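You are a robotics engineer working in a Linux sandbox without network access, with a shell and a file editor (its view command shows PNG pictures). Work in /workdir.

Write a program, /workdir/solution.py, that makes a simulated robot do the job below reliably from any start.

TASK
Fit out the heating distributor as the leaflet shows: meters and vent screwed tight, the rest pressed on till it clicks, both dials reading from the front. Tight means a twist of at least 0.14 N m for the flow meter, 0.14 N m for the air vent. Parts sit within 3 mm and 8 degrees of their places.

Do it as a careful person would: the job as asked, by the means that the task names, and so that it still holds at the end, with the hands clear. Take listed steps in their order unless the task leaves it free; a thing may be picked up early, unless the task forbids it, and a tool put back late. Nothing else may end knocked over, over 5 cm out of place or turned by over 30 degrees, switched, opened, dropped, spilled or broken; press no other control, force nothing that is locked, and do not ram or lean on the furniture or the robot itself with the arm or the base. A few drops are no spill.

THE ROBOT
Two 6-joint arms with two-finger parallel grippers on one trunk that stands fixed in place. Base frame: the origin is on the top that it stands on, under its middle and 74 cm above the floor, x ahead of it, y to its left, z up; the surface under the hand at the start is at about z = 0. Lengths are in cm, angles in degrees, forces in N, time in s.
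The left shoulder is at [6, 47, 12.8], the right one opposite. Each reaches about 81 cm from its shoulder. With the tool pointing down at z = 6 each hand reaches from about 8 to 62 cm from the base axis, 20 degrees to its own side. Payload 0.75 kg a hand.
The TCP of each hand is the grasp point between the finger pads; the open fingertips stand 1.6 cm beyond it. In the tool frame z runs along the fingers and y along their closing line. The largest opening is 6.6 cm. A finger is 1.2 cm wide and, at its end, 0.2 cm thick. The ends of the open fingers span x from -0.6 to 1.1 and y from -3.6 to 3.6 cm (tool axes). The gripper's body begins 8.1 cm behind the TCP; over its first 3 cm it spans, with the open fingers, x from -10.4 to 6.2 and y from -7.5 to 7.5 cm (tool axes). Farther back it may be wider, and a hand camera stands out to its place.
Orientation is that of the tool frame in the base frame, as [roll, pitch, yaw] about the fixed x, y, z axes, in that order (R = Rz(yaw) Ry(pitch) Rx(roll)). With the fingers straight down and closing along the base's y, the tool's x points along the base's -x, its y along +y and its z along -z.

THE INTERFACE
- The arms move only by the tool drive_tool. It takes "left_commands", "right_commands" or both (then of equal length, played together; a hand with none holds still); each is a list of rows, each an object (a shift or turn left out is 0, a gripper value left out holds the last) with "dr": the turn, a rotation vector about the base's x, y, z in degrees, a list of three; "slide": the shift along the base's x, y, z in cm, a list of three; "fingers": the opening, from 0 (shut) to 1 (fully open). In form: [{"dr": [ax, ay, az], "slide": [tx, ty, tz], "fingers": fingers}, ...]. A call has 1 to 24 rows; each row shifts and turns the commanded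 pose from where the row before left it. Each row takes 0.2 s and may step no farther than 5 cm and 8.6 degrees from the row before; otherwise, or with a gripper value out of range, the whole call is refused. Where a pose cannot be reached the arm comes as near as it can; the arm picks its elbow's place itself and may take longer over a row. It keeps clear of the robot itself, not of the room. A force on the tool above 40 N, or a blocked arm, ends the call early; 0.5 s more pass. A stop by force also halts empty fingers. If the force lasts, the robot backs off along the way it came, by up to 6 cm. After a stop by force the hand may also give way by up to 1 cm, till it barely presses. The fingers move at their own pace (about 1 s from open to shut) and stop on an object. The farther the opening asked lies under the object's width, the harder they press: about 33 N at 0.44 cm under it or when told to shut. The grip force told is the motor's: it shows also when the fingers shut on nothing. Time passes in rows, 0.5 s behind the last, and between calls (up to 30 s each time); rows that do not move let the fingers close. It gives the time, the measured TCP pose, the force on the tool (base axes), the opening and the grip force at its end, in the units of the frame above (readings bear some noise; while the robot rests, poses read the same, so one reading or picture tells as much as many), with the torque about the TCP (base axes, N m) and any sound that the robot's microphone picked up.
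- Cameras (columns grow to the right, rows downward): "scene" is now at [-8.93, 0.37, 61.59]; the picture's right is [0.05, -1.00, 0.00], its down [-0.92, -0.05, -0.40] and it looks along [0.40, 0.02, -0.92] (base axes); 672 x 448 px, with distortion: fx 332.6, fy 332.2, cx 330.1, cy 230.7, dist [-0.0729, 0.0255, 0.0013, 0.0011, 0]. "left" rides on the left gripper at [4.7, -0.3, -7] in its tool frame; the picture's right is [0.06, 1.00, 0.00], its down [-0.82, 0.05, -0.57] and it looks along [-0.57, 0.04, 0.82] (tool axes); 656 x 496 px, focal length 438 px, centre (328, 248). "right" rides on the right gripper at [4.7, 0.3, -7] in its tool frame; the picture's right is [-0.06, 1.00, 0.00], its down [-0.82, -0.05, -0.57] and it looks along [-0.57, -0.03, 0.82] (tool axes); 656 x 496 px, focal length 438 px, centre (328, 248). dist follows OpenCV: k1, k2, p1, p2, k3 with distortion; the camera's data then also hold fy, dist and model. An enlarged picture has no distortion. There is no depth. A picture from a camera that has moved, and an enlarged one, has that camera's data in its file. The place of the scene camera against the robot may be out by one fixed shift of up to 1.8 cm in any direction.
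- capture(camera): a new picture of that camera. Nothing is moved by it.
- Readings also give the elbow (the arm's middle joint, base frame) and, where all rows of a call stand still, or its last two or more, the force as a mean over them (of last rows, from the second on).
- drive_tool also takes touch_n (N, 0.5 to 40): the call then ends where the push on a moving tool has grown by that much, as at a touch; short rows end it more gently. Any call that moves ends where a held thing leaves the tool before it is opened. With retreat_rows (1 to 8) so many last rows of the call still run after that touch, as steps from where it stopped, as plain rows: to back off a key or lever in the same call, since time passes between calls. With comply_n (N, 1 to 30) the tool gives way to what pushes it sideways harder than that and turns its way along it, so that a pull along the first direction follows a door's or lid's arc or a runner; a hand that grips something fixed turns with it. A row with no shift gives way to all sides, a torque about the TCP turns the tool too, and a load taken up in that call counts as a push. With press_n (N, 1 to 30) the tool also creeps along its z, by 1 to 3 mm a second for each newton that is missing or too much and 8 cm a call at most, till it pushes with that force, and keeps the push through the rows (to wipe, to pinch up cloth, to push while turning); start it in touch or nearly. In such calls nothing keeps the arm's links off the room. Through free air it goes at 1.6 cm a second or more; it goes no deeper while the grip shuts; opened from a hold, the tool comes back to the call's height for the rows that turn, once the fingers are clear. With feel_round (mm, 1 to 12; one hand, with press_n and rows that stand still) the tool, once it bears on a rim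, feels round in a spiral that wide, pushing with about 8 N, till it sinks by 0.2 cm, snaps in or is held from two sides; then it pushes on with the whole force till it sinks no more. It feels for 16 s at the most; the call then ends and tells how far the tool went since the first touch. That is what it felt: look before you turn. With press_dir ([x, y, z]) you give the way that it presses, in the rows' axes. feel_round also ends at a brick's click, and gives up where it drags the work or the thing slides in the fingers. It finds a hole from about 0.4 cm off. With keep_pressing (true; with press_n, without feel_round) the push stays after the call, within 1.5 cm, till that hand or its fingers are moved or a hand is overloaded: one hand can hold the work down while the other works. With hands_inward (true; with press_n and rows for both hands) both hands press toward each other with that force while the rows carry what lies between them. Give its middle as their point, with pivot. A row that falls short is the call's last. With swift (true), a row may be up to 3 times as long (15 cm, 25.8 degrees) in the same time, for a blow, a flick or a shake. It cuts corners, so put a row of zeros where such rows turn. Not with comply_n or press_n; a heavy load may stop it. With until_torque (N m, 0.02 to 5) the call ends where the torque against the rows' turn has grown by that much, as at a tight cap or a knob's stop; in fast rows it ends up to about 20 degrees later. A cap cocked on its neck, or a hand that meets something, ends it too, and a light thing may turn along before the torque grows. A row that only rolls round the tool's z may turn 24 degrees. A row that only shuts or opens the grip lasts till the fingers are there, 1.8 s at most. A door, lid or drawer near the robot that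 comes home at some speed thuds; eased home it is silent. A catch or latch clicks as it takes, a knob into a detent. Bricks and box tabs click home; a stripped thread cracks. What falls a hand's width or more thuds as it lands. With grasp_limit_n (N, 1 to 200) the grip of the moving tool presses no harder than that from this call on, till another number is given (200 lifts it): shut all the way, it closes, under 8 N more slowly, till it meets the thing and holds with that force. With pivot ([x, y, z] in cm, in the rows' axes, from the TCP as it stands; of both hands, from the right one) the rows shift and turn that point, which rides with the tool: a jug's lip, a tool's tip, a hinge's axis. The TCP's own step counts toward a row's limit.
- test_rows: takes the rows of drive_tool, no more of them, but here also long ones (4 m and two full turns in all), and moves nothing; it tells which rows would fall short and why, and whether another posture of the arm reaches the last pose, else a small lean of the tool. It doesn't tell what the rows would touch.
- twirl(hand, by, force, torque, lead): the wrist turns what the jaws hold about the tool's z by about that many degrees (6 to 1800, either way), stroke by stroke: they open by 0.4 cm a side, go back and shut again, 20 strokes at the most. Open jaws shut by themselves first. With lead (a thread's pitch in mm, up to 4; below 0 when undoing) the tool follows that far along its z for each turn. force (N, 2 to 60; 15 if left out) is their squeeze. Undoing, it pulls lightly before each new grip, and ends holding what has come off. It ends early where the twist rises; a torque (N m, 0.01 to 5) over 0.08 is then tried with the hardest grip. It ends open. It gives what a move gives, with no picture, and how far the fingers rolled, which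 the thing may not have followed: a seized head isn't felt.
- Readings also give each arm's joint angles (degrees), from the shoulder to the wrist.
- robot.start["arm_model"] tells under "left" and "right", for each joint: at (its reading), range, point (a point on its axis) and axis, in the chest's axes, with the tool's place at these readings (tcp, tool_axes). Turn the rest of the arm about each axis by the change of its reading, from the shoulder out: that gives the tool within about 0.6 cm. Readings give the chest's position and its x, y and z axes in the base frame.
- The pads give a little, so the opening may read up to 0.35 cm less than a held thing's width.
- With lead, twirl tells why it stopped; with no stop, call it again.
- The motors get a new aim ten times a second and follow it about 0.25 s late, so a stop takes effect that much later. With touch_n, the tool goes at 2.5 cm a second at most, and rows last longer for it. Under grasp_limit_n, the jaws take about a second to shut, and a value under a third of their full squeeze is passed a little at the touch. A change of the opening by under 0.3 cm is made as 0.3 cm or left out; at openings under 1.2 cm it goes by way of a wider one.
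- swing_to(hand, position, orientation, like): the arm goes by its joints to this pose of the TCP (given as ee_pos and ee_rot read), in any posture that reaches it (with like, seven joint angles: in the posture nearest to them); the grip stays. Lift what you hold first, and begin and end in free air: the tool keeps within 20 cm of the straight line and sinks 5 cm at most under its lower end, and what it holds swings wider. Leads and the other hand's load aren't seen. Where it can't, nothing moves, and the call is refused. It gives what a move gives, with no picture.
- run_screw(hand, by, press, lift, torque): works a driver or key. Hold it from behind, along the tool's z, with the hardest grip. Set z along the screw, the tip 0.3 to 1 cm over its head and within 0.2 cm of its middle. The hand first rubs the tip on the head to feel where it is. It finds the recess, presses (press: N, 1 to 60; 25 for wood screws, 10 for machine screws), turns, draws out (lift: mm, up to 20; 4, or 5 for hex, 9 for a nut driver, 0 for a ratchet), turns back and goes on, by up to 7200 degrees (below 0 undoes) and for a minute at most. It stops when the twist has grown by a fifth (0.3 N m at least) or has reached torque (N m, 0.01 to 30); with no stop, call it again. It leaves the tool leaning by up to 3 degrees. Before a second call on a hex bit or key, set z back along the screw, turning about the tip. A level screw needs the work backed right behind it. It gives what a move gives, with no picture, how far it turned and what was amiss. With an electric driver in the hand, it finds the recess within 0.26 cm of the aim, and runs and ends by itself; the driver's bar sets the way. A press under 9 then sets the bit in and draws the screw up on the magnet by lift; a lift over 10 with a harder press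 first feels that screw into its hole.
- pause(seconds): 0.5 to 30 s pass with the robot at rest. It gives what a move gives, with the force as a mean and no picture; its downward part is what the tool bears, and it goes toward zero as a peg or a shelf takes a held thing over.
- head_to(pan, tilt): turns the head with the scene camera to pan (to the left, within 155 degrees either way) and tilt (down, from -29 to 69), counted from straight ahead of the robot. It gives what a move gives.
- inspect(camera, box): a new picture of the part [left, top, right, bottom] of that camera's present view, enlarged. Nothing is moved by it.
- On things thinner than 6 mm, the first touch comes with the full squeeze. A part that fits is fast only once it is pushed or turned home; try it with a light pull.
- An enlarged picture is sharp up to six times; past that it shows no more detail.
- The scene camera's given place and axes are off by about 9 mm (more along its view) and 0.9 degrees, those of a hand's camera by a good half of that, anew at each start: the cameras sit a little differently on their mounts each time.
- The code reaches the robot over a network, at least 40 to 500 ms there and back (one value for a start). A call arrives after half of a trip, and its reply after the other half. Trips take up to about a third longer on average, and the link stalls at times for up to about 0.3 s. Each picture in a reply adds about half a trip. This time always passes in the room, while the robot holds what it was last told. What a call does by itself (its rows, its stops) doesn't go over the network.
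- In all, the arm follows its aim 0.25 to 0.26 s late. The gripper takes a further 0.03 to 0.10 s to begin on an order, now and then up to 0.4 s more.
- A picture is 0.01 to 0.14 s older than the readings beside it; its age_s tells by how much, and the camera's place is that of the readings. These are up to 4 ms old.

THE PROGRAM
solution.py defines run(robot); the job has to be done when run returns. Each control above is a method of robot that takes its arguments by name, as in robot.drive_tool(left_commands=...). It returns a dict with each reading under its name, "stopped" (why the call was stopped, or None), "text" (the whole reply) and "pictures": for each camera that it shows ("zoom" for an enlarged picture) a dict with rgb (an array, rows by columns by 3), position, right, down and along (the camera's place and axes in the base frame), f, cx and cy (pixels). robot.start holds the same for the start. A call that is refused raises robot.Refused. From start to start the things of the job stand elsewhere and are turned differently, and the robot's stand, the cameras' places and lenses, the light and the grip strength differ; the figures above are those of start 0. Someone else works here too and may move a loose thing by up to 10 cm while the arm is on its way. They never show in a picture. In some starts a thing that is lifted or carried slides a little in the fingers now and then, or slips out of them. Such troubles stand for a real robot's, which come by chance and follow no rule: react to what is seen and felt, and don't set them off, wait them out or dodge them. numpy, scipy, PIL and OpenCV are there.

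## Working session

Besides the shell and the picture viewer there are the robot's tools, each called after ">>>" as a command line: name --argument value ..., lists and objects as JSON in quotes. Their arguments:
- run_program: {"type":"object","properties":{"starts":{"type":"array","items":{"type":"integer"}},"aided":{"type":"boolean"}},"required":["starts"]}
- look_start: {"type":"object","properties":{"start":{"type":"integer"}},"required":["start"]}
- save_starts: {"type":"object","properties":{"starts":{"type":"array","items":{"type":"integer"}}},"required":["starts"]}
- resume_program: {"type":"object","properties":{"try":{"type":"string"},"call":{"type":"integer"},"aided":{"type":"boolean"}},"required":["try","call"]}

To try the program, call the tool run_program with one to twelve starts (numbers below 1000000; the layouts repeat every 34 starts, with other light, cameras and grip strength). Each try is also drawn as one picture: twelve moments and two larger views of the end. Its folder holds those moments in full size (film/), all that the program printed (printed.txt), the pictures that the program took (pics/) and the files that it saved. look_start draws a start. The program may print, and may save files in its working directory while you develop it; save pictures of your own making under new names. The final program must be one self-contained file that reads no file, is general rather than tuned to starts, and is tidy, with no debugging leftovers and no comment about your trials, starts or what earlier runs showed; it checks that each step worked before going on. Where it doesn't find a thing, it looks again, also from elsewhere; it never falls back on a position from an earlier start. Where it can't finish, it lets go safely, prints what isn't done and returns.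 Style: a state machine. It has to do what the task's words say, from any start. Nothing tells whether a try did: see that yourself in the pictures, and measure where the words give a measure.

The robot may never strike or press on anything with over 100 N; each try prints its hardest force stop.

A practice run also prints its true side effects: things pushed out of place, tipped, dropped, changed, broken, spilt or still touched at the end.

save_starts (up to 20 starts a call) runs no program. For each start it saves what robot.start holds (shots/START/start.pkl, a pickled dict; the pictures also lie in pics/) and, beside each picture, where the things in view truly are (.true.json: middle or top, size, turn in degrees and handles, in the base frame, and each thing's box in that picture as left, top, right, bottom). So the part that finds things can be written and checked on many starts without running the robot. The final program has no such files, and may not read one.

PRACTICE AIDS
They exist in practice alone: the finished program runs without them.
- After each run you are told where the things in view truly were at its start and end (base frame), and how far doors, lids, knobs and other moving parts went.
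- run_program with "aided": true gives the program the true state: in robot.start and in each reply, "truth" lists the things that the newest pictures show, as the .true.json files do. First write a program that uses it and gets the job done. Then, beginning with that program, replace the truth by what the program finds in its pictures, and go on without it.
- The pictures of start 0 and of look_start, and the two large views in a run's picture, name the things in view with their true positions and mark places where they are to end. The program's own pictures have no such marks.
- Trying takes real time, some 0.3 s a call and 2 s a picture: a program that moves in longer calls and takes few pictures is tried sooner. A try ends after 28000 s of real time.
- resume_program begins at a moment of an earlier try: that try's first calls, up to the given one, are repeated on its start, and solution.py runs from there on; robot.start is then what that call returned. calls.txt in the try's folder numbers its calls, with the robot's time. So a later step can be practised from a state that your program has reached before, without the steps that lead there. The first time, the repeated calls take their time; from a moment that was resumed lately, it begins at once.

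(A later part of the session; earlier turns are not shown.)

```bash
cd /workdir && cat src/f_finding.py src/g_world.py
```

```text
# ------------------------------------------------------------- finding things

BOARD_COLOUR, TABLE_COLOUR = np.array([150, 128, 102]), np.array([190, 154, 106])
PLAN_CELL, STAMP_CELL = 0.4, 0.25
PLAN = grid(np.arange(-8, 72, PLAN_CELL), np.arange(-66, 66, PLAN_CELL))

Sighting = namedtuple("Sighting", "kind pose support agreement share evidence")


def plan_at(height):
    return np.dstack([PLAN, np.full(PLAN.shape[:2], height)])


def paints_of(colours):
    """How much each colour looks like each paint, from 0 to 1."""
    r, g, b = np.moveaxis(np.log(np.maximum(colours, 0) + 12), -1, 0)
    warmth = g - b
    redness = r - g - 0.04 - 0.5 * warmth
    red = ramp(redness, 0.15, 0.35) * ramp(warmth, 0.6, 0.45)
    blue = ramp(warmth, -0.12, -0.25)
    plain = ramp(warmth, 0.18, 0.08) * (1 - blue) * (1 - red)
    black = ramp(g, 4.5, 4.2) * ramp(warmth, 0.35, 0.2) * (1 - blue) * (1 - red)
    return {"red": red, "blue": blue, "black": black,
            "orange": ramp(redness, 0.06, 0.14) * ramp(warmth, 0.35, 0.5),
            "brass": ramp(warmth, 0.42, 0.55) * ramp(redness, 0.15, 0.08),
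            "white": plain * ramp(g, 4.0, 4.7),
            "grey": plain * ramp(g, 3.5, 3.9) * ramp(g, 5.8, 5.4),
            "hollow": 0.3 + 0.7 * np.maximum(plain, black),
            "clear": 0.3 + 0.7 * np.maximum(np.maximum(plain, black), red)}


def balance(view, bench, others):
    """Takes out the picture's brightness and colour cast, going by the board and the table."""
    points = view.at_height(grid(*(np.linspace(4, n - 5, 45) for n in view.size)), BOARD_TOP)
    local = place(inverse(bench), points)[..., :2]
    seen = view.bare(points, others) & np.all((local > TABLE_LOW) & (local < TABLE_HIGH), -1)
    board = np.all(np.abs(local) < BOARD_HALF, -1)
    if np.sum(seen & board) > 150:
        seen &= board
    if seen.sum() > 20:
        ratios = view.sample(points) / np.where(board[..., None], BOARD_COLOUR, TABLE_COLOUR)
        ratios = np.log(ratios[seen] + 0.01)
        view.gain *= np.exp(np.median(ratios - ratios[:, 1:2], 0) + np.percentile(ratios[:, 1], 60))


def find_site(view, marks, yaws):
    """Where on the table a pattern of painted marks fits best, and how well."""
    maps = {(point[2], paint): None for point, paint, _ in marks}
    for height, paint in maps:
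        shown = paints_of(view.sample(plan_at(height)))[paint]
        maps[height, paint] = np.pad(cv2.GaussianBlur(shown, (0, 0), 0.8), 120)
    best, (rows, columns) = (0, None), PLAN.shape[:2]
    for yaw in yaws:
        score = np.zeros((rows, columns), np.float32)
        for point, paint, weight in marks:
            i, j = np.round(place(about(2, yaw), point)[:2] / PLAN_CELL).astype(int) + 120
            score += weight * maps[point[2], paint][i:i + rows, j:j + columns]
        if score.max() > best[0]:
            best = score.max(), pose((*PLAN.reshape(-1, 2)[score.argmax()], 0)) @ about(2, yaw)
    return best[1], best[0] / sum(max(weight, 0) for _, _, weight in marks)


def paints_seen(kind, eye, points):
    """The paint and the distance of a part on each line of sight, in the part's own frame; no paint beside it."""
    met = kind.solid.meet(eye, unit(points.reshape(-1, 3) - eye)).reshape(*points.shape[:-1], -1)
    return np.where(np.isfinite(met.min(-1)), kind.solid.paints[met.argmin(-1)], ""), met.min(-1)


@functools.cache
def stamp_of(kind, slant):
    """A part's paints and a rim round them, seen with its axis at this slant from the line of sight."""
    count = 2 * int((kind.solid.size + 0.5) / STAMP_CELL)
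    steps = np.arange(-count, count + 1) * STAMP_CELL / 2
    to_part = pose(kind.solid.middle) @ about(1, -slant)
    points = place(to_part, np.pad(grid(steps, steps), ((0, 0), (0, 0), (0, 1))))
    seen, _ = paints_seen(kind, place(to_part, -40 * Z), points)
    rim = cv2.dilate((seen != "").astype(np.uint8), np.ones((7, 7))) > (seen != "")
    layers = np.dstack([*(seen == paint for paint in np.unique(kind.solid.paints)), rim])
    return cv2.GaussianBlur(layers.astype(np.float32), (0, 0), 0.8)


@functools.cache
def resting_axes(kind):
    """Directions that a resting part's axis may have, and how likely each is."""
    found = [(about(2, heading) @ about(1, tilt), weight) for tilts, weight in zip(kind.tilts, (1, 0.9))
             for tilt in tilts
             for heading in np.linspace(0, 360, max(1, round(30 * np.sin(np.radians(tilt)))), endpoint=False)]
    return np.array([frame[:3, 2] for frame, _ in found]), np.array([weight for _, weight in found])


def blobs(view, kinds, bench, others):
    """Places where a kind's telling paint shows, with the kind."""
    if not kinds:
        return
    points = plan_at(2.5)
    local = place(inverse(bench), points)[..., :2]
    wanted = np.all((local > TABLE_LOW) & (local < TABLE_HIGH - [4, 2]), -1)
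    wanted &= length(points - view.eye) < min(view.focal / 8.5, view.eye[2] / 0.45)
    wanted[wanted] = view.bare(points[wanted], others)
    shown = paints_of(view.sample(points))
    wanted = cv2.erode(wanted.astype(np.float32), np.ones((3, 3)))
    for kind in kinds:
        paint, width = shown[kind.paint] * wanted, 0.75 * kind.radius / PLAN_CELL
        near, far = (cv2.GaussianBlur(paint, (0, 0), sigma) for sigma in (width, 2.5 * width))
        area = (near - far) * 12 * (width * PLAN_CELL) ** 2
        peaks = (area > kind.area) & (area == cv2.dilate(area, np.ones((7, 7))))
        found = list(points[peaks][np.argsort(-area[peaks])][:16])
        for hole in kind.holes:
            point = view.at_height(view.pixels(place(bench, hole + kind.solid.middle)), 2.5)
            if wanted.ravel()[length(points - point).argmin()] and all(length(point - other) > 1.5 for other in found):
                found.append(point)
        yield from ((kind, point) for point in found)


def likely_poses(view, kind, point, others):
    """Poses of a part near a point whose paints match the picture's; their depth is still open."""
    count = int((kind.solid.size + 0.5) / STAMP_CELL)
    points, axes = view.across(point, count * STAMP_CELL + 2, STAMP_CELL)
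    fine = view.across(point, count * STAMP_CELL + 2, STAMP_CELL / 2)[0]
    shown = paints_of(view.sample(fine))
    layers = np.dstack([*(2 * shown[paint] - 1 for paint in np.unique(kind.solid.paints)), -0.6 * shown[kind.paint]])
    layers = cv2.pyrDown(layers) * view.bare(points, others)[..., None]
    directions, weights = resting_axes(kind)
    size, stamps = 2 * count + 1, []
    for direction in directions @ axes:
        matrix = cv2.getRotationMatrix2D((2.0 * count,) * 2, float(bearing(direction)), 0.5) - [0, 0, count]
        stamps.append(cv2.warpAffine(stamp_of(kind, 6 * round(angle(direction, Z) / 6)), matrix, (size, size)))
    windows = np.lib.stride_tricks.sliding_window_view(layers, stamps[0].shape)
    scores = windows.reshape(-1, stamps[0].size) @ np.reshape(stamps, (len(stamps), -1)).T * STAMP_CELL ** 2
    middles = points[count:-count, count:-count].reshape(-1, 3)[scores.argmax(0)]
    scores, found = scores.max(0) * weights, []
    least = max(0.6 * kind.area, 0.7 * scores.max())
    count, apart = (6, 13) if kind.height < 2 else (3, 25)
    while len(found) < count:
        best = np.argmax(scores if found else scores * (weights == 1))
        if scores[best] > least:
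            found.append(along_axis(middles[best], directions[best]) @ pose(-kind.solid.middle))
            scores[angle(directions, directions[best]) < (apart if len(found) > 1 else 10)] = 0
        elif scores.max() > least:
            weights = np.ones_like(weights)
        else:
            break
    return found


def at_rest(view, kind, frame, bench, ground):
    """A pose slid along the line of sight to where the part lies on the ground or stands in a rack's hole."""
    ray = unit(place(frame, kind.solid.middle) - view.eye)
    down, drops = ray / -ray[2], np.arange(-4, 4, 0.25)
    room = ground.headroom(place(frame, kind.solid.skin(0.5)) + drops[:, None, None] * down, -0.2)
    drops = list((drops + np.minimum(room, 0.25))[:-1][(room[:-1] >= 0) & (room[1:] < 0)])
    for hole in kind.holes:
        if angle(frame[:3, 2], Z) < 15 and length(np.cross(place(bench, hole + kind.solid.middle) - view.eye, ray)) < 0.8:
            drops.append(frame[2, 3] - hole[2])
    return [shifted(frame, drop * down) for drop in drops]


def judged(view, kind, fit, others, in_front=False):
    """A fit with how much of the part shows and how well the paints agree.

    Unless it is known to be `in_front` of them, it gets no credit for pixels that other bodies may fill.
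    """
    points, _ = view.across(place(fit.pose, kind.solid.middle), kind.solid.size, 0.2)
    to_part = inverse(fit.pose)
    paints, depths = paints_seen(kind, place(to_part, view.eye), place(to_part, points))
    seen = paints != ""
    whole = seen.sum()
    points[seen] = view.eye + unit(points[seen] - view.eye) * depths[seen, None]
    seen[seen] = (view.shows if in_front else view.bare)(points[seen], others)
    shown = paints_of(view.sample(points))
    agreed = sum(shown[paint][seen & (paints == paint)].sum() for paint in np.unique(kind.solid.paints))
    agreement = agreed / max(seen.sum(), 1)
    evidence = seen.sum() * 0.04 * (2 * agreement - 1) * fit.support
    return Sighting(kind, fit.pose, fit.support, agreement, seen.sum() / max(whole, 1), evidence)


def oddness(kind, frame):
    """How many degrees a part's tilt is from the usual ones."""
    return np.abs(np.subtract(kind.tilts[0], angle(frame[:3, 2], Z))).min()


def quality(sighting):
    odd = np.interp(oddness(sighting.kind, sighting.pose), (4, 12, 90), (0, 0.04, 0.15))
    return sighting.support + sighting.agreement - 0.2 * (1 - sighting.share) - odd


def believable(sighting, least=1.25):
    return sighting.share > 0.3 and sighting.support > 0.52 and quality(sighting) > least


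def merit(sighting):
    return sighting.evidence * (quality(sighting) - 0.8)


def sight(view, kind, point, bench, ground, others):
    """The best explanation of a blob as a part of this kind."""
    found, coarse = [], max(2.0, 0.22 * view.scale(point))
    for guess in likely_poses(view, kind, point, others):
        prior = certainty([0.5, 0.5, 0.2, *[3 if angle(guess[:3, 2], Z) < 1 else 7] * 3])
        for frame in at_rest(view, kind, guess, bench, ground):
            frame = view.refine(kind.solid, frame, prior, others, widths=coarse * np.array([1, 0.7, 0.45])).pose
            frame = min(at_rest(view, kind, frame, bench, ground), key=lambda rest: abs(rest[2, 3] - frame[2, 3]),
                        default=frame)
            fit = view.refine(kind.solid, frame, prior, others, widths=(0.35 * coarse + 0.7, 1, 1))
            edge_on = abs(angle(fit.pose[:3, 2], point - view.eye) - 90) < 25
            if not (kind is RING and edge_on and oddness(kind, fit.pose) > 50):
                found.append(judged(view, kind, fit, others))
    return max(filter(believable, found), key=merit, default=None)


def find_parts(view, kinds, bench, ground, others):
    """Parts in a view, the plainest first, each accounting for pixels that none before it has."""
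    taken, others = [], list(others)
    for group in ((METER, VENT, COLLAR, ACTUATOR, RED_DIAL, BLUE_DIAL), (RING,)):
        found = [sight(view, kind, point, bench, ground, others)
                 for kind, point in blobs(view, [kind for kind in group if kind in kinds], bench, others)]
        for sighting in sorted(filter(None, found), key=merit, reverse=True):
            if believable(judged(view, sighting.kind, sighting, others)):
                taken.append(sighting)
                others.append(Body(sighting.kind.solid, sighting.pose))
    return taken


def faced(view, kind, frame, others=()):
    """A dial's pose turned so that y points to the top of its print, or None if that can't be read."""
    bearings, radii = np.arange(0, 360, 2.0), np.arange(0.15, 1.3, 0.05)
    points = place(frame, radii[:, None, None] * about(2, bearings)[:, :3, 0] + Z * kind.height)
    if angle(frame[:3, 2], view.eye - points[0, 0]) > 68 or view.bare(points, others).mean() < 0.93:
        return None
    ink = -np.log(view.sample(points) + 12)
    ink -= np.percentile(ink, 30, axis=1, keepdims=True)
    stroke = np.sum(ink[radii < 0.72].mean(2) * radii[radii < 0.72, None], 0)
    needle = bearings[stroke.argmax()]
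    if stroke[np.abs(wrap(bearings - needle)) > 40].max() > 0.75 * stroke.max():
        return None
    numbers = ink[radii > 0.8].mean((0, 2)) * (np.abs(wrap(bearings - needle)) > 30)
    phase = np.degrees(np.angle(np.sum(numbers * np.exp(6j * np.radians(bearings - needle))))) / 6
    return frame @ about(2, needle + phase - NEEDLE) if abs(phase) < 15 else None


# ----------------------------------------------------------------- the world

# How far a part may be from where it is thought to be, as shifts and turns.
ROUGHLY, NEARLY = [0.6, 0.6, 0.2, 6, 6, 6], [0.2, 0.2, 0.12, 3, 3, 3]


@dataclass(eq=False)
class Part:
    kind: Kind
    pose: np.ndarray        # in the base frame; on a seat, in the distributor's frame
    trust: float = 0.0
    seat: int = None
    home: bool = False
    turned: float = 0.0     # how far it has been screwed in
    refused: tuple = ()     # the seats where it didn't click, once for each time
    balked: bool = False    # whether it still sits in the last of them
    tugs: int = 0           # how often it has stuck there when it was to be lifted


def rise_of(part):
    """How far a seated part is over home."""
    return part.pose[2, 3] - part.kind.seats[part.seat][2]


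def tidied(kind, frame):
    """A part's pose with y level. Hoops are the same either way up, and what nearly stands, stands."""
    axis = frame[:3, 2] * (-1 if kind in HOOPS and frame[2, 2] < 0 else 1)
    tilt = angle(axis, Z)
    tilt = 0 if tilt < 3 else 180 if tilt > 177 else tilt
    return pose(place(frame, kind.solid.middle)) @ about(2, bearing(axis)) @ about(1, tilt) @ pose(-kind.solid.middle)


class World:
    """Where things are, as far as the cameras have told."""

    def __init__(self, calibration):
        self.calibration = calibration
        self.parts = []
        self.blanks = []        # kinds and places where a near look found nothing
        self.shunned = []       # tool poses at which something went wrong
        self.leaflet = self.distributor = self.bench = self.ground = None

    def find_sites(self, view):
        """Finds the bench and the distributor in a scene view, and tells whether both are there."""
        balance(view, pose((32, 0, 0)), [])
        bench, bench_score = find_site(view, BENCH_MARKS, np.arange(-30, 31, 1.5))
        balance(view, bench, [])
        distributor, score = find_site(view, DISTRIBUTOR_MARKS, np.arange(0, 360, 3))
        if bench_score < 0.08 or score < 0.4:
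            return False
        self.calibration.set_site(BENCH, bench, 2)
        self.calibration.set_site(DISTRIBUTOR, distributor, 2)
        found = self.learn_sites(view)
        self.find_leaflet(view)
        return found

    def learn_sites(self, view):
        found = self.calibration.see(view, DISTRIBUTOR)
        self.calibration.see(view, BENCH, [Body(DISTRIBUTOR, self.calibration.site(DISTRIBUTOR))])
        self.distributor, self.bench = self.calibration.site(DISTRIBUTOR), self.calibration.site(BENCH)
        self.ground = Terrain([Body(block, self.bench) for block in BENCH.blocks])
        return found is not None

    def find_leaflet(self, view):
        self.leaflet, _ = find_site(view, LEAFLET_MARKS, bearing(self.bench[:3, 0]) + np.arange(-6, 6.1, 1.5))

    def seat(self, kind, index):
        return self.distributor @ pose(kind.seats[index])

    def seat_at(self, kind, frame):
        """The seat on whose axis a part at this pose is, and how far over home; else None and no end."""
        offsets = place(inverse(self.distributor), frame[:3, 3]) - kind.seats
        index = int(length(offsets[:, :2]).argmin())
        return (index, offsets[index, 2]) if length(offsets[index, :2]) < 0.8 else (None, np.inf)

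    def pose_of(self, part):
        return part.pose if part.seat is None else self.distributor @ part.pose

    def middle_of(self, part):
        return place(self.pose_of(part), part.kind.solid.middle)

    def grasp_frame(self, part):
        """The pose to grasp a part at: square on its seat, or else no lower than on the ground."""
        if part.seat is not None:
            return self.seat(part.kind, part.seat) @ pose(Z * np.clip(rise_of(part), 0, part.kind.entry))
        holes = place(self.bench, np.reshape(part.kind.holes, (-1, 3)))
        if np.any(length(holes - part.pose[:3, 3]) < 0.9):
            return part.pose
        sunk = -self.ground.headroom(place(part.pose, part.kind.solid.skin(0.5)), -0.4)
        return shifted(part.pose, Z * np.clip(sunk, 0, 0.25))

    def loose(self, kind):
        return [part for part in self.parts if part.kind is kind and part.seat is None]

    def seated(self, kind, index):
        return next((part for part in self.parts if part.kind is kind and part.seat == index), None)

    def is_home(self, kind, index):
        return any(part.home for part in self.parts if part.kind is kind and part.seat == index)

    def is_ready(self, kind, index):
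        return kind not in RESTS_ON or self.is_home(RESTS_ON[kind], index)

    def is_astray(self, part):
        """Whether a part sits where it has just failed to click, or on one that has come loose."""
        sits = part.seat is not None and not part.home
        return sits and (part.balked or not self.is_ready(part.kind, part.seat))

    def mismatch(self, part, index):
        """How unlikely a loose part is to click in a seat.

        The heads look alike, but each clicks on one valve only. They are tried in the order in which they lie.
        """
        if part.kind is not ACTUATOR:
            return 0
        before = sum(self.middle_of(other)[0] > self.middle_of(part)[0] for other in self.loose(ACTUATOR))
        turn_of_seat = sum(not self.seated(ACTUATOR, other) for other in range(index))
        return 10 * abs(before - turn_of_seat) + 40 * part.refused.count(index)

    def bodies_of(self, parts):
        return [Body(part.kind.solid, self.pose_of(part)) for part in parts]

    def bodies(self, but=()):
        """Everything that stands on the bench and the table."""
        return [Body(DISTRIBUTOR, self.distributor), *(Body(block, self.distributor) for block in DISTRIBUTOR_FEET),
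                *(Body(block, self.leaflet) for block in LEAFLET), *(Body(block, np.eye(4)) for block in STANDS),
                *self.bodies_of(part for part in self.parts if part not in but)]

    def terrain(self, but=()):
        return Terrain([*self.bodies(but), Body(POST, np.eye(4)), *(Body(block, self.bench) for block in BENCH.blocks)])

    def occluders(self, but=()):
        return [Body(DISTRIBUTOR, self.distributor), *(Body(block, self.bench) for block in BENCH.blocks),
                *self.bodies_of(part for part in self.parts if part not in but)]

    def prepare(self, view):
        """Balances a view's colours and learns where the distributor is now, if that shows."""
        balance(view, self.bench, self.bodies())
        self.calibration.loosen(DISTRIBUTOR, 0.12)
        fit = self.calibration.see(view, DISTRIBUTOR, self.bodies_of(self.parts))
        if fit:
            self.distributor = self.calibration.site(DISTRIBUTOR) if view.source[0] == "scene" else fit.pose
        return fit

    def track(self, view, kind, frame, prior, but=(), least=1.25):
        """A part's sighting near where it is expected, or None. Clear edges make up for paints in shadow."""
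        others = self.occluders(but)
        sighting = judged(view, kind, view.locate(kind.solid, frame, prior, others), others, in_front=True)
        return sighting if believable(sighting, 0.85 if sighting.support > 0.8 else least) else None

    def spot(self, view, part, spread, afresh=False):
        """Looks for a part near its place and takes over what is seen; `afresh`, however it may be turned."""
        kind = part.kind
        frame = self.pose_of(part)
        found = [self.track(view, kind, frame, certainty(spread, pivot=frame[:3, :3] @ kind.solid.middle), [part])]
        if afresh and part.seat is None:
            fresh = sight(view, kind, self.middle_of(part), self.bench, self.ground, self.bodies([part]))
            found.append(fresh and self.track(view, kind, fresh.pose, certainty(NEARLY), [part]))
        best = max(filter(None, found), key=merit, default=None)
        if best:
            part.trust = quality(best) + 0.3
            part.pose = tidied(kind, best.pose) if part.seat is None else inverse(self.distributor) @ best.pose
        return best is not None

    def forget(self, part):
        self.parts.remove(part)
        self.blanks.append((part.kind, self.middle_of(part)))

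    def is_gone(self, view, part):
        """Whether the part's place shows clearly, and without it."""
        fit = Fit(self.pose_of(part), 1.0, 0, None)
        sighting = judged(view, part.kind, fit, self.occluders([part]), in_front=True)
        return sighting.share > 0.6 and sighting.agreement < 0.35

    def missing(self, kind):
        return len(kind.seats) - sum(part.kind is kind for part in self.parts)

    def check_neighbours(self, view, part):
        """Brings the loose parts round this one up to date, and notices ones that were hidden."""
        for other in list(self.parts):
            near = other.seat is None and other is not part and length(self.middle_of(other) - self.middle_of(part)) < 12
            if near and not self.spot(view, other, ROUGHLY) and self.is_gone(view, other):
                self.parts.remove(other)
        self.survey(view, [kind for kind in KINDS if self.missing(kind) > 0], known=self.parts)

    def survey(self, view, kinds=KINDS, known=()):
        """Takes in the loose parts that a view shows, leaving the `known` ones as they are."""
        unsure = [part for part in self.parts if part.seat is None and part not in known]
        sightings = find_parts(view, kinds, self.bench, self.ground, self.bodies(unsure))
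        for kind in kinds:
            fresh = [Part(kind, tidied(kind, found.pose), quality(found)) for found in sightings if found.kind is kind]
            for part in fresh:
                part.trust -= 0.3 * sum(blank is kind and length(point - self.middle_of(part)) < 1.5
                                        for blank, point in self.blanks)
            for part in self.loose(kind):
                twin = next((new for new in fresh if length(self.middle_of(new) - self.middle_of(part)) < 2), None)
                if twin:
                    twin.trust, twin.refused = max(twin.trust, part.trust), part.refused
                if part in unsure and (twin or self.is_gone(view, part)):
                    self.parts.remove(part)
                elif twin:
                    fresh.remove(twin)
            self.parts += [part for part in fresh if part.trust > 1.15]
            doubtful = sorted((part for part in self.loose(kind) if part not in known), key=lambda part: part.trust)
            for part in doubtful[:max(-self.missing(kind), 0)]:
                self.parts.remove(part)
```

```bash
cd /workdir && cat src/h_planning.py
```

```text
# ------------------------------------------------------------------ planning
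# A grasp is the tool's pose in the part's frame. It leans from the part's axis about the line
# that the fingers close along; spun about that axis, it is the same grasp.

LEANS = np.arange(-180, 180, 5.0)
STAND_OFF = 7.0
FINGER_POINTS = np.vstack([lattice(FINGER_CORNERS, (12, 2, 4)),
                           lattice(box((1.2, 2.75), (0.4, 4.2), (-8.1, -4.1)).corners, (2, 4, 3))])
BODY_POINTS = np.vstack([lattice(block.corners, 2 + (np.ptp(block.corners, axis=0) / 2.2).astype(int))
                         for block in HAND_BLOCKS])
# How wide a gap the fingers leave round a part, how far they then keep from other things, and what that costs.
FINGER_ROOM = ((0.55, 0.4, 0), (0.45, 0.2, 0.5), (0.35, 0, 1.5), (0.2, 0, 3))
SET_DOWN_COST, REGRASP_COST = 2.0, 1.2
SPOT_AREAS = ((20, 0), (12, 0), (19, 8), (19, -8), (11, 9), (11, -9), (24, 22), (24, -22), (31, 35), (31, -35))

Stance = namedtuple("Stance", "cost hand tool opening")


def finger_points(opening):
    points = FINGER_POINTS + Y * opening / 2
    return np.vstack([points, points * [1, -1, 1]])


def backed_off(tool, distance):
    return tool @ pose(-Z * distance)


@functools.cache
def grasps_of(kind):
    height, depth, offset, floor = kind.grip
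    grasps = pose(Z * height) @ about(1, LEANS) @ POINTING_DOWN @ pose((-offset, 0, depth - FINGERTIP))
    lowest = place_all(grasps, FINGER_CORNERS[:2])[..., 2].min(1)
    grasps[:, 2, 3] += np.maximum(floor - lowest, 0) * (np.abs(LEANS) <= 65)
    return grasps


def strain(hand, tools):
    """What it costs the arm to take up these poses. Stretched out, it can't move finely or push."""
    joints = joints_for(hand, tools)
    margins = joint_margins(joints)
    cost = 2 * np.sum(ramp(margins, 14, 0) ** 2, -1) + np.abs(joints[..., 3]) / 250 + np.abs(joints[..., 5]) / 600
    cost += 4 * ramp(joints[..., 2], 74, 31) ** 2
    return np.where(margins.min(-1) > 3, cost, np.inf)


def crowding(terrain, kind, tools):
    """What the things round the hand cost at these poses, and how far it may open there."""
    cost, opening = np.full(len(tools), np.inf), np.zeros(len(tools))
    left = np.flatnonzero(terrain.headroom(place_all(tools, finger_points(2 * kind.radius + 0.3))) > 0.05)
    body = place_all(tools[left], np.vstack([BODY_POINTS, BODY_POINTS[::3] - Z * STAND_OFF]))
    clear = terrain.headroom(body, 0.8) > 0.5
    left, snug = left[clear], 1.5 * ramp(terrain.headroom(body[clear], 1.6), 1.6, 0.4)
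    for gap, margin, price in FINGER_ROOM:
        clear = terrain.headroom(place_all(tools[left], finger_points(2 * (kind.radius + gap))), margin) > 0.05
        cost[left[clear]], opening[left[clear]] = price + snug[clear], 2 * (kind.radius + gap)
        left, snug = left[~clear], snug[~clear]
    sight_line = line((4.7, 0, -7 - STAND_OFF), (0, 0, 0), 0.7)
    return cost + 1.5 * (terrain.headroom(place_all(tools, sight_line)) < 0), opening


def rated(hand, kind, frame, grasps, terrain, step=10):
    """Costs, tool poses and openings for grasps (rows) spun round a part's axis (columns)."""
    tools = frame @ about(2, np.arange(0, 360, step)) @ grasps[:, None]
    slant, cant = angle(tools[..., :3, 2], -Z), np.degrees(np.abs(np.arcsin(np.clip(tools[..., 2, 1], -1, 1))))
    cost, opening = np.where((slant < 76) & (cant < 41), (slant / 40) ** 2 + (cant / 15) ** 2, np.inf), 0 * slant
    live = np.isfinite(cost)
    cost[live] += (strain(hand, tools[live]) + strain(hand, shifted(tools[live], 1.5 * Z))) / 2
    live = np.isfinite(cost)
    if live.any():
        extra, opening[live] = crowding(terrain, kind, tools[live])
        cost[live] += extra
    return cost, tools, opening


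def longest_stroke(hand, cost, tools):
    """The indices of the longest clockwise run of spins that the arm can turn through."""
    joints, count = joints_for(hand, tools), len(tools)
    usable = np.isfinite(cost) & (cost < cost.min() + 2)
    best, run = [], []
    for index in np.arange(2 * count, 0, -1) % count:
        if not usable[index] or (run and np.abs(joints[index] - joints[run[-1]]).max() > 35):
            run = []
        if usable[index]:
            run.append(index)
            best = max(best, run[:], key=len)
    return best[:count]


def driving_costs(hand, kind, seat, terrain):
    """What it costs with each grasp to screw or press a part home."""
    costs = np.full(len(LEANS), np.inf)
    near = np.flatnonzero(np.abs(LEANS) <= 35)
    for index, cost, tools in zip(near, *rated(hand, kind, seat, grasps_of(kind)[near], terrain)[:2]):
        if kind in TURNED:
            stroke = longest_stroke(hand, cost, tools)
            if len(stroke) > 4:
                costs[index] = cost[stroke].mean() + 25 / len(stroke) + (LEANS[index] / 10) ** 2
        else:
            costs[index] = cost.min() + (LEANS[index] / 12) ** 2
    return costs


def flat_spots(terrain, ground, reach):
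    """One place in each area where the ground is flat and bare that far round."""
    ring = np.vstack([about(2, np.arange(0, 360, 10))[:, :3, 0] * radius for radius in line(0, reach, 0.5)])
    for area in SPOT_AREAS:
        points = np.pad(area + grid(*[np.arange(-4.5, 5, 1.5)] * 2).reshape(-1, 2), ((0, 0), (0, 1)))
        points[:, 2] = ground.height(points)
        around = points[:, None] + ring
        flat = (np.abs(terrain.height(around) - points[:, 2:]).max(1) < 0.1) & (points[:, 2] < BOARD_TOP + 0.1)
        if flat.any():
            clutter = np.mean(terrain.height(points[:, None] + 2 * ring * [1, 1, 0]) > BOARD_TOP + 0.1, 1)
            yield points[flat][np.argmin((length(points[:, :2] - area) + 25 * clutter)[flat])]


def resting_poses(kind, terrain, ground, lying):
    """Poses to set a part down in on its way, each with the risk that it doesn't stay so."""
    skin, risk = kind.solid.skin(0.5), 2.0 if kind in THREADED else 0.5 if kind in DIALS else 0.0
    found = [(pose(point), risk) for point in flat_spots(terrain, ground, kind.radius + 1.2)]
    for point in flat_spots(terrain, ground, kind.solid.size + 0.8) if lying else ():
        for heading in range(0, 360, 30):
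            frame = pose(point) @ about(2, heading) @ about(1, 90) @ pose(-Z * kind.grip.height)
            found.append((shifted(frame, Z * (point[2] - place(frame, skin)[:, 2].min())), 1.0))
    return found


def squared_up(grasp):
    """The same grasp, spun so that the fingers close along the part's y."""
    return about(2, 90 - bearing(grasp[:3, 1])) @ grasp


class Plan:
    """The cheapest ways to bring a part of some kind home in one seat, by way of the table if need be."""

    def __init__(self, world, kind, index, fetch):
        self.world, self.kind, self.index, self.grasps = world, kind, index, grasps_of(kind)
        terrain = self.terrain()
        self.driving = {hand: driving_costs(hand, kind, self.seat, terrain) for hand in HANDS}
        self.regrasp = REGRASP_COST + min(costs.min() for costs in self.driving.values())
        self.finishing = {hand: np.minimum(self.driving[hand] + (np.inf if kind in TURNED else 0), self.regrasp)
                          for hand in HANDS}
        self.spots, self.onward = [], self.driving
        if fetch:
            self.add_spots(terrain, any(part.pose[2, 2] < 0.5 for part in world.loose(kind)))

    @property
    def seat(self):
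        return self.world.seat(self.kind, self.index)

    def terrain(self, part=None):
        return self.world.terrain([part, self.world.seated(self.kind, self.index)])

    def add_spots(self, terrain, lying):
        """Works out what it costs to go on from each place where a part could be set down."""
        poses = resting_poses(self.kind, terrain, self.world.ground, lying)
        costs = np.reshape([[rated(hand, self.kind, frame, self.grasps, terrain, 30)[0].min(1) for hand in HANDS]
                            for frame, _ in poses], (len(poses), len(HANDS), len(LEANS)))
        direct = onward = np.array([rated(hand, self.kind, self.seat, self.grasps, terrain, 20)[0].min(1)
                                    + self.finishing[hand] for hand in HANDS])
        for _ in range(3):
            values = np.add((costs + onward).min((1, 2)), [risk for _, risk in poses]) + SET_DOWN_COST
            onward = np.minimum(direct, (costs + values[:, None, None]).min(0, initial=np.inf))
        self.onward = dict(zip(HANDS, onward))
        self.spots = [(frame, value) for (frame, _), value in zip(poses, values) if np.isfinite(value)]

    def reluctance(self, arm, tools):
        """A small cost for a change of posture, and more for poses like those that have gone wrong."""
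        cost = 0.3 * ramp(np.abs(joints_for(arm.hand, tools) - arm.joints).max(-1), 5, 40)
        for tool in self.world.shunned:
            near = length(tools[..., :3, 3] - tool[:3, 3]) < 2.5
            cost += near * ramp(angle(tools[..., :3, 0], tool[:3, 0]), 40, 10)
        return cost

    def blindness(self, tools):
        """A cost for poses from which the hand's camera sees little of the distributor."""
        ahead = np.sum((tools[..., :3, 3] - self.world.distributor[:3, 3]) * tools[..., :3, 0] * [1, 1, 0], -1)
        return 1.5 * ramp(ahead, -3, -11)

    def best_pick(self, part, arms):
        """The cheapest way to take hold of a part, with the cost of all that follows."""
        terrain, frame, choices = self.terrain(part), self.world.grasp_frame(part), []
        for hand, arm in arms.items():
            cost, tools, opening = rated(hand, self.kind, frame, self.grasps, terrain)
            cost += self.onward[hand][:, None] + self.reluctance(arm, tools)
            best = np.unravel_index(cost.argmin(), cost.shape)
            choices.append(Stance(cost[best], hand, tools[best], opening[best]))
        return min(choices, key=lambda stance: stance.cost)

    def best_drop(self, part, arm, grasp, seat_allowed=True):
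        """The stance at the cheapest place for a held part, and whether that is the seat."""
        terrain, choices = self.terrain(part), []
        targets = [(self.seat, self.finishing[arm.hand][nearest_lean(grasp)], True)] if seat_allowed else []
        tips = place(grasp, finger_points(2 * self.kind.radius))
        for frame, value in self.spots:
            if terrain.headroom(place(frame, self.kind.solid.skin(0.5)), 0.8) > -0.1:
                short = np.clip(0.15 - terrain.headroom(place(frame, tips)), 0, 0.6)
                targets.append((shifted(frame, short * Z), value + 3 * short, False))
        for frame, value, is_seat in targets:
            (cost,), (tools,), (opening,) = rated(arm.hand, self.kind, frame, grasp[None], terrain)
            cost += value + self.reluctance(arm, tools) + is_seat * self.blindness(tools)
            best = cost.argmin()
            choices.append((Stance(cost[best], arm.hand, tools[best], opening[best]), is_seat))
        return min(choices, key=lambda choice: choice[0].cost, default=(Stance(np.inf, None, None, None), False))

    def any_drop(self, part, arm, grasp):
        """A stance to let a held part go just over bare ground, however it then comes to lie."""
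        terrain, reach = self.terrain(part), self.kind.solid.size + 1
        held = place(inverse(grasp), self.kind.solid.skin(0.5))
        middle, points = held.mean(0), np.vstack([held, finger_points(arm.opening + 1)])
        spins, leans = np.arange(0, 360, 20.0), np.arange(-40, 41, 10.0)
        turns = (about(2, spins) @ about(1, leans)[:, None] @ POINTING_DOWN @ pose(-middle)).reshape(-1, 4, 4)
        tools = np.array([pose(point) @ turns for point in flat_spots(terrain, self.world.ground, reach)])
        tools[..., 2, 3] += 0.1 - terrain.headroom(place_all(tools, points))
        tilts = angle((tools @ inverse(grasp))[..., :3, 2], Z)
        cost = strain(arm.hand, tools) + np.abs(tilts[..., None] - self.kind.tilts[0]).min(-1) / 10
        cost += tools[..., 2, 3] + 20 * (terrain.headroom(place_all(tools, BODY_POINTS), 0.8) < 0.5)
        best = np.unravel_index(cost.argmin(), cost.shape)
        return Stance(cost[best], arm.hand, tools[best], 2 * self.kind.radius + 1)

    def best_stroke(self, part):
        """The hand, the grasp, the clockwise run of spins and the opening to turn a seated part with."""
        hand = min(HANDS, key=lambda hand: self.driving[hand].min())
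        grasp = self.grasps[self.driving[hand].argmin()]
        (cost,), (tools,), (opening,) = rated(hand, self.kind, self.seat, grasp[None], self.terrain(part))
        run = longest_stroke(hand, cost, tools)
        return hand, grasp, 10.0 * (run[0] - np.arange(len(run))), opening[run].min()


def on_top(kind, seat, tool):
    """The tool's pose, turned like this one, with its fingertips on a part that is home."""
    tip = (0.35 - 0.35 * np.clip(tool[2, 0] / 0.15, -1, 1), 0, FINGERTIP)
    return shifted(tool, place(seat, kind.tread[1] * Z) - place(tool, tip))


def nearest_lean(grasp):
    return np.abs(wrap(LEANS - np.degrees(np.arctan2(grasp[2, 0], -grasp[2, 2])))).argmin()


def way(hand, joints, goal, points, terrain):
    """A path of joint angles to a tool pose that keeps these points of the hand clear, as low as may be."""
    start, choices = tool_at(hand, joints), []
    for height, detour in itertools.product((0, 5, 8, 11, 14, 17, 20, 24, 28), (False, True)):
        up, over = (shifted(tool, Z * max(0, height - place(tool, points)[:, 2].min())) for tool in (start, goal))
        stops = [joints_toward(hand, up), joints_toward(hand, over)]
        if detour:
            middle = (stops[0] + stops[1]) / 2
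            bent = joints_for(hand, pose((*SHOULDER[hand][:2], height + 4)) @ pose(36 * X) @ POINTING_DOWN)
            stops.insert(1, np.r_[middle[0], bent[1:5], middle[5]])
        trail = np.vstack([line(a, b, 2.5) for a, b in zip(stops, stops[1:])])
        room = terrain.headroom(place_all(tool_at(hand, trail), points), 1.4).min()
        choices.append((room, [*straight(hand, start, up), *stops[1:], *straight(hand, over, goal)]))
        if room > 1.5:
            break
    return max(choices, key=lambda choice: choice[0])[1]


def looking_at(hand, point, distance, spin=0, lean=0):
    """A tool pose from which the hand's camera sees a point, leaning outward."""
    facing = pose(point) @ about(2, bearing(np.subtract(point, SHOULDER[hand])) + spin) @ about(1, -lean)
    return within_reach(hand, facing @ POINTING_DOWN @ pose((0.3 * distance - 4.7, 0, 7 - 0.95 * distance)))
```

```bash
cd /workdir && sed -n 1,290p src/i_job.py
```

```text
# ------------------------------------------------------------------- the job

PARKED = {hand: pose((26, SHOULDER[hand][1], 26)) @ POINTING_DOWN for hand in HANDS}
FIRM_GRIP, LIGHT_GRIP = 200, 7      # N
SCREW_GRIP = 16                     # N; this grip slips at a twist that is tight but safe
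TIGHT = 0.185                       # N m as read: the 0.14 asked for, and the wrist's own friction
LEAD, THREAD = 0.15 / 360, 1080     # cm for each degree, and degrees until a thread is home
PECKS = [(0, 0, 0)] * 3 + [0.09 * about(2, spin)[:3, 0] for spin in (0, 180, 90, 270)]
MOST_SETBACKS = 14


class Job:
    """The state machine. Each state is a method that returns the next one."""

    def __init__(self, robot):
        self.robot = robot
        self.calibration = Calibration(robot.start)
        self.world = World(self.calibration)
        self.arms = {hand: Arm(robot, hand, self.calibration) for hand in HANDS}
        self.arm = self.arms["left"]        # the one at work; the other is parked
        self.task = None                    # the kind and the seat that are being worked on
        self.plan = self.part = self.stance = None
        self.grasp = None                   # the tool's pose in the frame of the part that it holds
        self.stroke = None                  # the grasp and the run of spins that a part is turned with
        self.setbacks = Counter()

    def run(self):
        state = self.get_bearings
        while state:
            try:
                self.heed_pops()
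                state = state()
            except (Mishap, self.robot.Refused) as mishap:
                state = self.after(state, mishap)

    def after(self, state, mishap):
        print(f"{state.__name__}: {mishap}")
        self.setbacks[self.task] += 1
        if self.setbacks[self.task] > MOST_SETBACKS + 4:
            return self.report if state == self.finish else self.finish
        if self.stance and self.stance.tool is not None:
            self.world.shunned.append(self.stance.tool)
        return self.get_bearings if self.task is None else self.recover

    def heed_pops(self):
        """What has popped off under the hand is no longer home."""
        clipped = [part for part in self.world.parts if part.home and part.kind not in THREADED]
        if self.arm.clicks < 0 and clipped:
            min(clipped, key=lambda part: length((self.world.pose_of(part) - self.arm.tool)[:2, 3])).home = False
        self.arm.clicks = max(self.arm.clicks, 0)

    # ---- means

    def travel(self, goal, opening=None):
        """Takes the hand and what it holds over everything else to a pose."""
        points = [BODY_POINTS, finger_points(max(self.arm.opening, opening or 0))[::2]]
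        if self.grasp is not None:
            points.append(place(inverse(self.grasp), self.part.kind.solid.skin(1.0)))
        terrain = self.world.terrain([self.part] if self.grasp is not None else [])
        self.arm.follow(way(self.arm.hand, self.arm.joints, goal, np.vstack(points), terrain), opening)

    def park(self):
        if self.arm.miss(PARKED[self.arm.hand]) > 4:
            self.travel(PARKED[self.arm.hand])

    def use(self, hand):
        if hand != self.arm.hand:
            self.park()
            self.arm = self.arms[hand]

    def look(self):
        view = self.arm.look()
        if self.grasp is not None and self.part.seat is None:
            self.part.pose = self.arm.tool @ inverse(self.grasp)
        self.world.prepare(view)
        return view

    def scene(self, pan=0):
        """A sharp view of the whole table from the head."""
        self.robot.head_to(pan=pan, tilt=62)
        whole = self.robot.capture(camera="scene")["pictures"]["scene"]
        tiles = [self.robot.inspect(camera="scene", box=[left, top, left + 224, top + 149])["pictures"]["zoom"]
                 for top in (80, 229) for left in (0, 224, 448)]
        return self.calibration.view(mosaic(whole, tiles), "scene", camera_pose(whole))

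    def survey(self):
        self.park()
        view = self.scene()
        self.world.prepare(view)
        self.world.survey(view)
        return view

    def holds_part(self):
        return -0.45 < self.arm.opening - 2 * self.part.kind.radius < 0.15

    def check_hold(self, view, slack):
        """Sees how the part lies in the fingers. It may have slid by about `slack` cm."""
        if not self.holds_part():
            raise Mishap(f"the {self.part.kind.name} isn't between the fingers")
        tool = self.arm.tool
        frame = tool @ inverse(self.grasp)
        for spread in (slack, 3 * slack):
            prior = certainty([spread, 0.04, spread, 1.0, 18 * spread, 1.0], tool[:3, :3], place(tool, Z) - frame[:3, 3])
            sighting = self.world.track(view, self.part.kind, frame, prior, [self.part], least=1.05)
            if sighting:
                self.grasp = squared_up(inverse(sighting.pose) @ tool)
                self.part.pose = tool @ inverse(self.grasp)
                return True
        return False

    def close_on(self, goal, frame, force):
        """Takes hold of the part, whose pose is `frame`, with the tool at the goal."""
        arm = self.arm
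        if arm.miss(goal) > 1:
            arm.glide(backed_off(goal, 0.9))
            arm.glide(goal, pace=0.4)
        arm.settle(goal, 0.6, 1)
        if arm.miss(goal) > 0.6:
            raise Mishap("something is in the fingers' way")
        arm.settle(goal, 0.13)
        tool = arm.tool
        arm.fingers(0, grasp_limit_n=force)
        if not self.holds_part():
            raise Mishap(f"the fingers didn't close on the {self.part.kind.name}")
        self.grasp = squared_up(inverse(frame) @ tool)
        if self.part.seat is None:
            self.grasp[1, 3] = 0

    def draw_off(self, goal, frame):
        """Lifts the part from its seat, with a grip too light to pull what is under it along if that will do."""
        arm, part = self.arm, self.part
        self.close_on(goal, frame, LIGHT_GRIP * (1 + part.tugs))
        part.seat, part.tugs = None, part.tugs + 1
        arm.glide(shifted(arm.tool, (part.kind.mouth + 0.4) * Z), pace=0.15, free=False)
        self.check_hold(self.look(), 0.5)
        if self.world.seat_at(part.kind, part.pose)[1] < part.kind.mouth:
            raise Mishap(f"the {part.kind.name} sticks on its seat")
        part.balked, part.tugs, self.grasp[1, 3] = False, 0, 0
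        arm.fingers(0, grasp_limit_n=FIRM_GRIP)

    def let_go(self, seat=None):
        """Opens the hand, backs off and looks."""
        arm, part = self.arm, self.part
        frame, part.seat = arm.tool @ inverse(self.grasp), seat
        part.pose = tidied(part.kind, frame) if seat is None else inverse(self.world.distributor) @ frame
        if seat is not None:
            part.pose[2, 3] -= min(rise_of(part), 0)
        self.grasp = None
        arm.fingers(self.stance.opening)
        arm.glide(backed_off(arm.tool, 1.5), backed_off(arm.tool, STAND_OFF))
        return self.look()

    def over_seat(self, rise):
        """The tool's pose with the held part square over its seat, spun as the stance has it."""
        seat = self.plan.seat
        spin = bearing(seat[:3, :3].T @ self.stance.tool[:3, 1]) - 90
        return seat @ pose(Z * rise) @ about(2, spin) @ self.grasp

    def offset(self):
        """Where the held part is, as seen from its seat."""
        return (inverse(self.plan.seat) @ self.arm.tool @ inverse(self.grasp))[:3, 3]

    def bear_down(self, goal, forces, enough):
        """Pushes on the part over its seat, harder and harder, until that is enough."""
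        for force in forces:
            if not enough():
                with suppress(Overload):
                    self.arm.push(goal, -force * Z, place(self.plan.seat, self.part.kind.grip.height * Z))

    def check_seated(self, view):
        """Looks at a part that was let go on its seat; one that lies askew there counts as loose."""
        part, world = self.part, self.world
        if not any(world.spot(view, part, spread) for spread in ([0.15, 0.15, 0.3, 4, 4, 4], [0.3, 0.3, 0.8, 10, 10, 4])):
            return False
        aside = length(part.pose[:2, 3] - part.kind.seats[part.seat][:2])
        askew = aside > 0.45 or angle(part.pose[:3, 2], Z) > 14 or rise_of(part) > part.kind.mouth + 0.1
        if askew and not (part.kind is COLLAR and aside < 0.7 and rise_of(part) < 3):
            part.pose, part.seat, part.balked = tidied(part.kind, world.pose_of(part)), None, False
            self.setbacks[self.task] += 1
        return True

    def come_to(self, tool):
        """Hovers over the seated part and looks at it. Gives the view if the part is in its seat."""
        self.travel(backed_off(tool, STAND_OFF - 2), self.stance.opening)
        view = self.look()
        return view if self.check_seated(view) and self.part.seat is not None else None

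    def sweep(self, frame, grasp, start, end, lead=0.0, **options):
        """Spins the hand about a part's axis."""
        spins = line(start, end, 7.4)[1:]
        self.arm.follow([joints_toward(self.arm.hand, frame @ pose(Z * lead * (spin - start)) @ about(2, spin) @ grasp)
                         for spin in spins], **options)

    def misturn(self, view):
        """By how much the seated dial has to be turned to read from the front, or None."""
        frame = faced(view, self.part.kind, self.world.pose_of(self.part))
        return None if frame is None else wrap(bearing(self.plan.seat[:3, 0]) - bearing(frame[:3, 0]))

    def open_tasks(self):
        """The seats that are to be filled next: those of the first kind in the leaflet that has any left."""
        world = self.world
        tasks = [(kind, index) for kind in KINDS for index in range(len(kind.seats))
                 if world.is_ready(kind, index) and not world.is_home(kind, index)
                 and self.setbacks[kind, index] <= MOST_SETBACKS]
        return [task for task in tasks if task[0] is tasks[0][0]]

    def next_task(self, tasks, stray):
        """For a stray part the seat that it has been tried in least; else the one farthest from the supply."""
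        world = self.world
        if stray:
            free = [task for task in tasks if task[0] is stray.kind and world.seated(*task) in (None, stray)]
            return min(free, key=lambda task: stray.refused.count(task[1]), default=(stray.kind, stray.seat))
        if self.task in tasks:
            return self.task
        supply = SHOULDER["left" if sum(part.pose[1, 3] for part in world.loose(tasks[0][0])) > 0 else "right"]
        return max(tasks, key=lambda task: length(world.seat(*task)[:3, 3] - supply))

    # ---- states

    def get_bearings(self):
        """Finds the furniture and the parts, and learns the errors of cameras and joints."""
        world = self.world
        for hand, arm in self.arms.items():
            self.calibration.see_fingers(self.robot.start["pictures"][hand], hand)
            arm.follow([joints_for(hand, PARKED[hand])])
        for pan in (0, 12, -12):
            scene = self.scene(pan)
            if world.find_sites(scene):
                break
        else:
            print("The distributor can't be found.")
            return self.report
        world.survey(scene)
        for hand, side in zip(HANDS, (1, -1)):
            self.use(hand)
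            middle = world.distributor[:3, 3] + 8 * Z
            for shift, distance, spin, lean in (((0, 5), 25, 0, 10), ((0, 7), 20, 45, 0), ((-2, 3), 20, -40, 20)):
                self.travel(looking_at(hand, middle + (shift[0], side * shift[1], 0), distance, spin, lean))
                world.learn_sites(self.arm.look())
            self.travel(looking_at(hand, (30, side * 32, 1), 32))
            world.learn_sites(self.arm.look())
        scene.camera = self.calibration.camera(*scene.source)
        world.learn_sites(scene)
        world.find_leaflet(scene)
        world.parts.clear()
        world.survey(scene)
        return self.choose

    def choose(self):
        """Takes up the next seat in the leaflet's order, and the part that is easiest to bring there."""
        world = self.world
        for arm in self.arms.values():
            arm.clicks = 0
        tasks, stray = self.open_tasks(), next(filter(world.is_astray, world.parts), None)
        if not tasks and not stray:
            return self.finish
        self.task = kind, index = self.next_task(tasks, stray)
        seated = None if stray else world.seated(kind, index)
        parts = [stray or seated] if stray or seated else world.loose(kind)
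        if not parts:
            return self.search
        self.plan = Plan(world, kind, index, fetch=not seated)
        stances = {part: self.plan.best_pick(part, self.arms) for part in parts}
        self.part = min(parts, key=lambda part: stances[part].cost - part.trust + world.mismatch(part, index))
        self.stance = stances[self.part]
        if np.isinf(self.stance.cost):
            self.part = self.stance = None
            self.survey()
            raise Mishap(f"no way to take hold of a {self.task[0].name}")
        if not seated:
            return self.approach
        return self.turn if seated.kind in TURNED else self.press_on_top

    def search(self):
        """Looks for a part from the head, and then with the hands from all over the table."""
        world, kind = self.world, self.task[0]
        self.survey()
        tour = [(hand, (x, side * y, 1)) for hand, side in zip(HANDS, (1, -1))
                for x, y in ((46, 44), (47, 26), (43, 7), (24, 8), (10, 22), (28, 30), (30, 52))]
        for hand, point in tour[::1 if kind in (METER, *HOOPS) else -1]:
            if world.loose(kind):
                return self.choose
            self.use(hand)
            self.travel(looking_at(hand, point, 30), FULL_OPENING)
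            world.survey(self.look(), [kind for kind in KINDS if world.missing(kind) > 0], known=list(world.parts))
        if not world.loose(kind):
            world.blanks.clear()
            self.setbacks[self.task] += 5
        return self.choose
```

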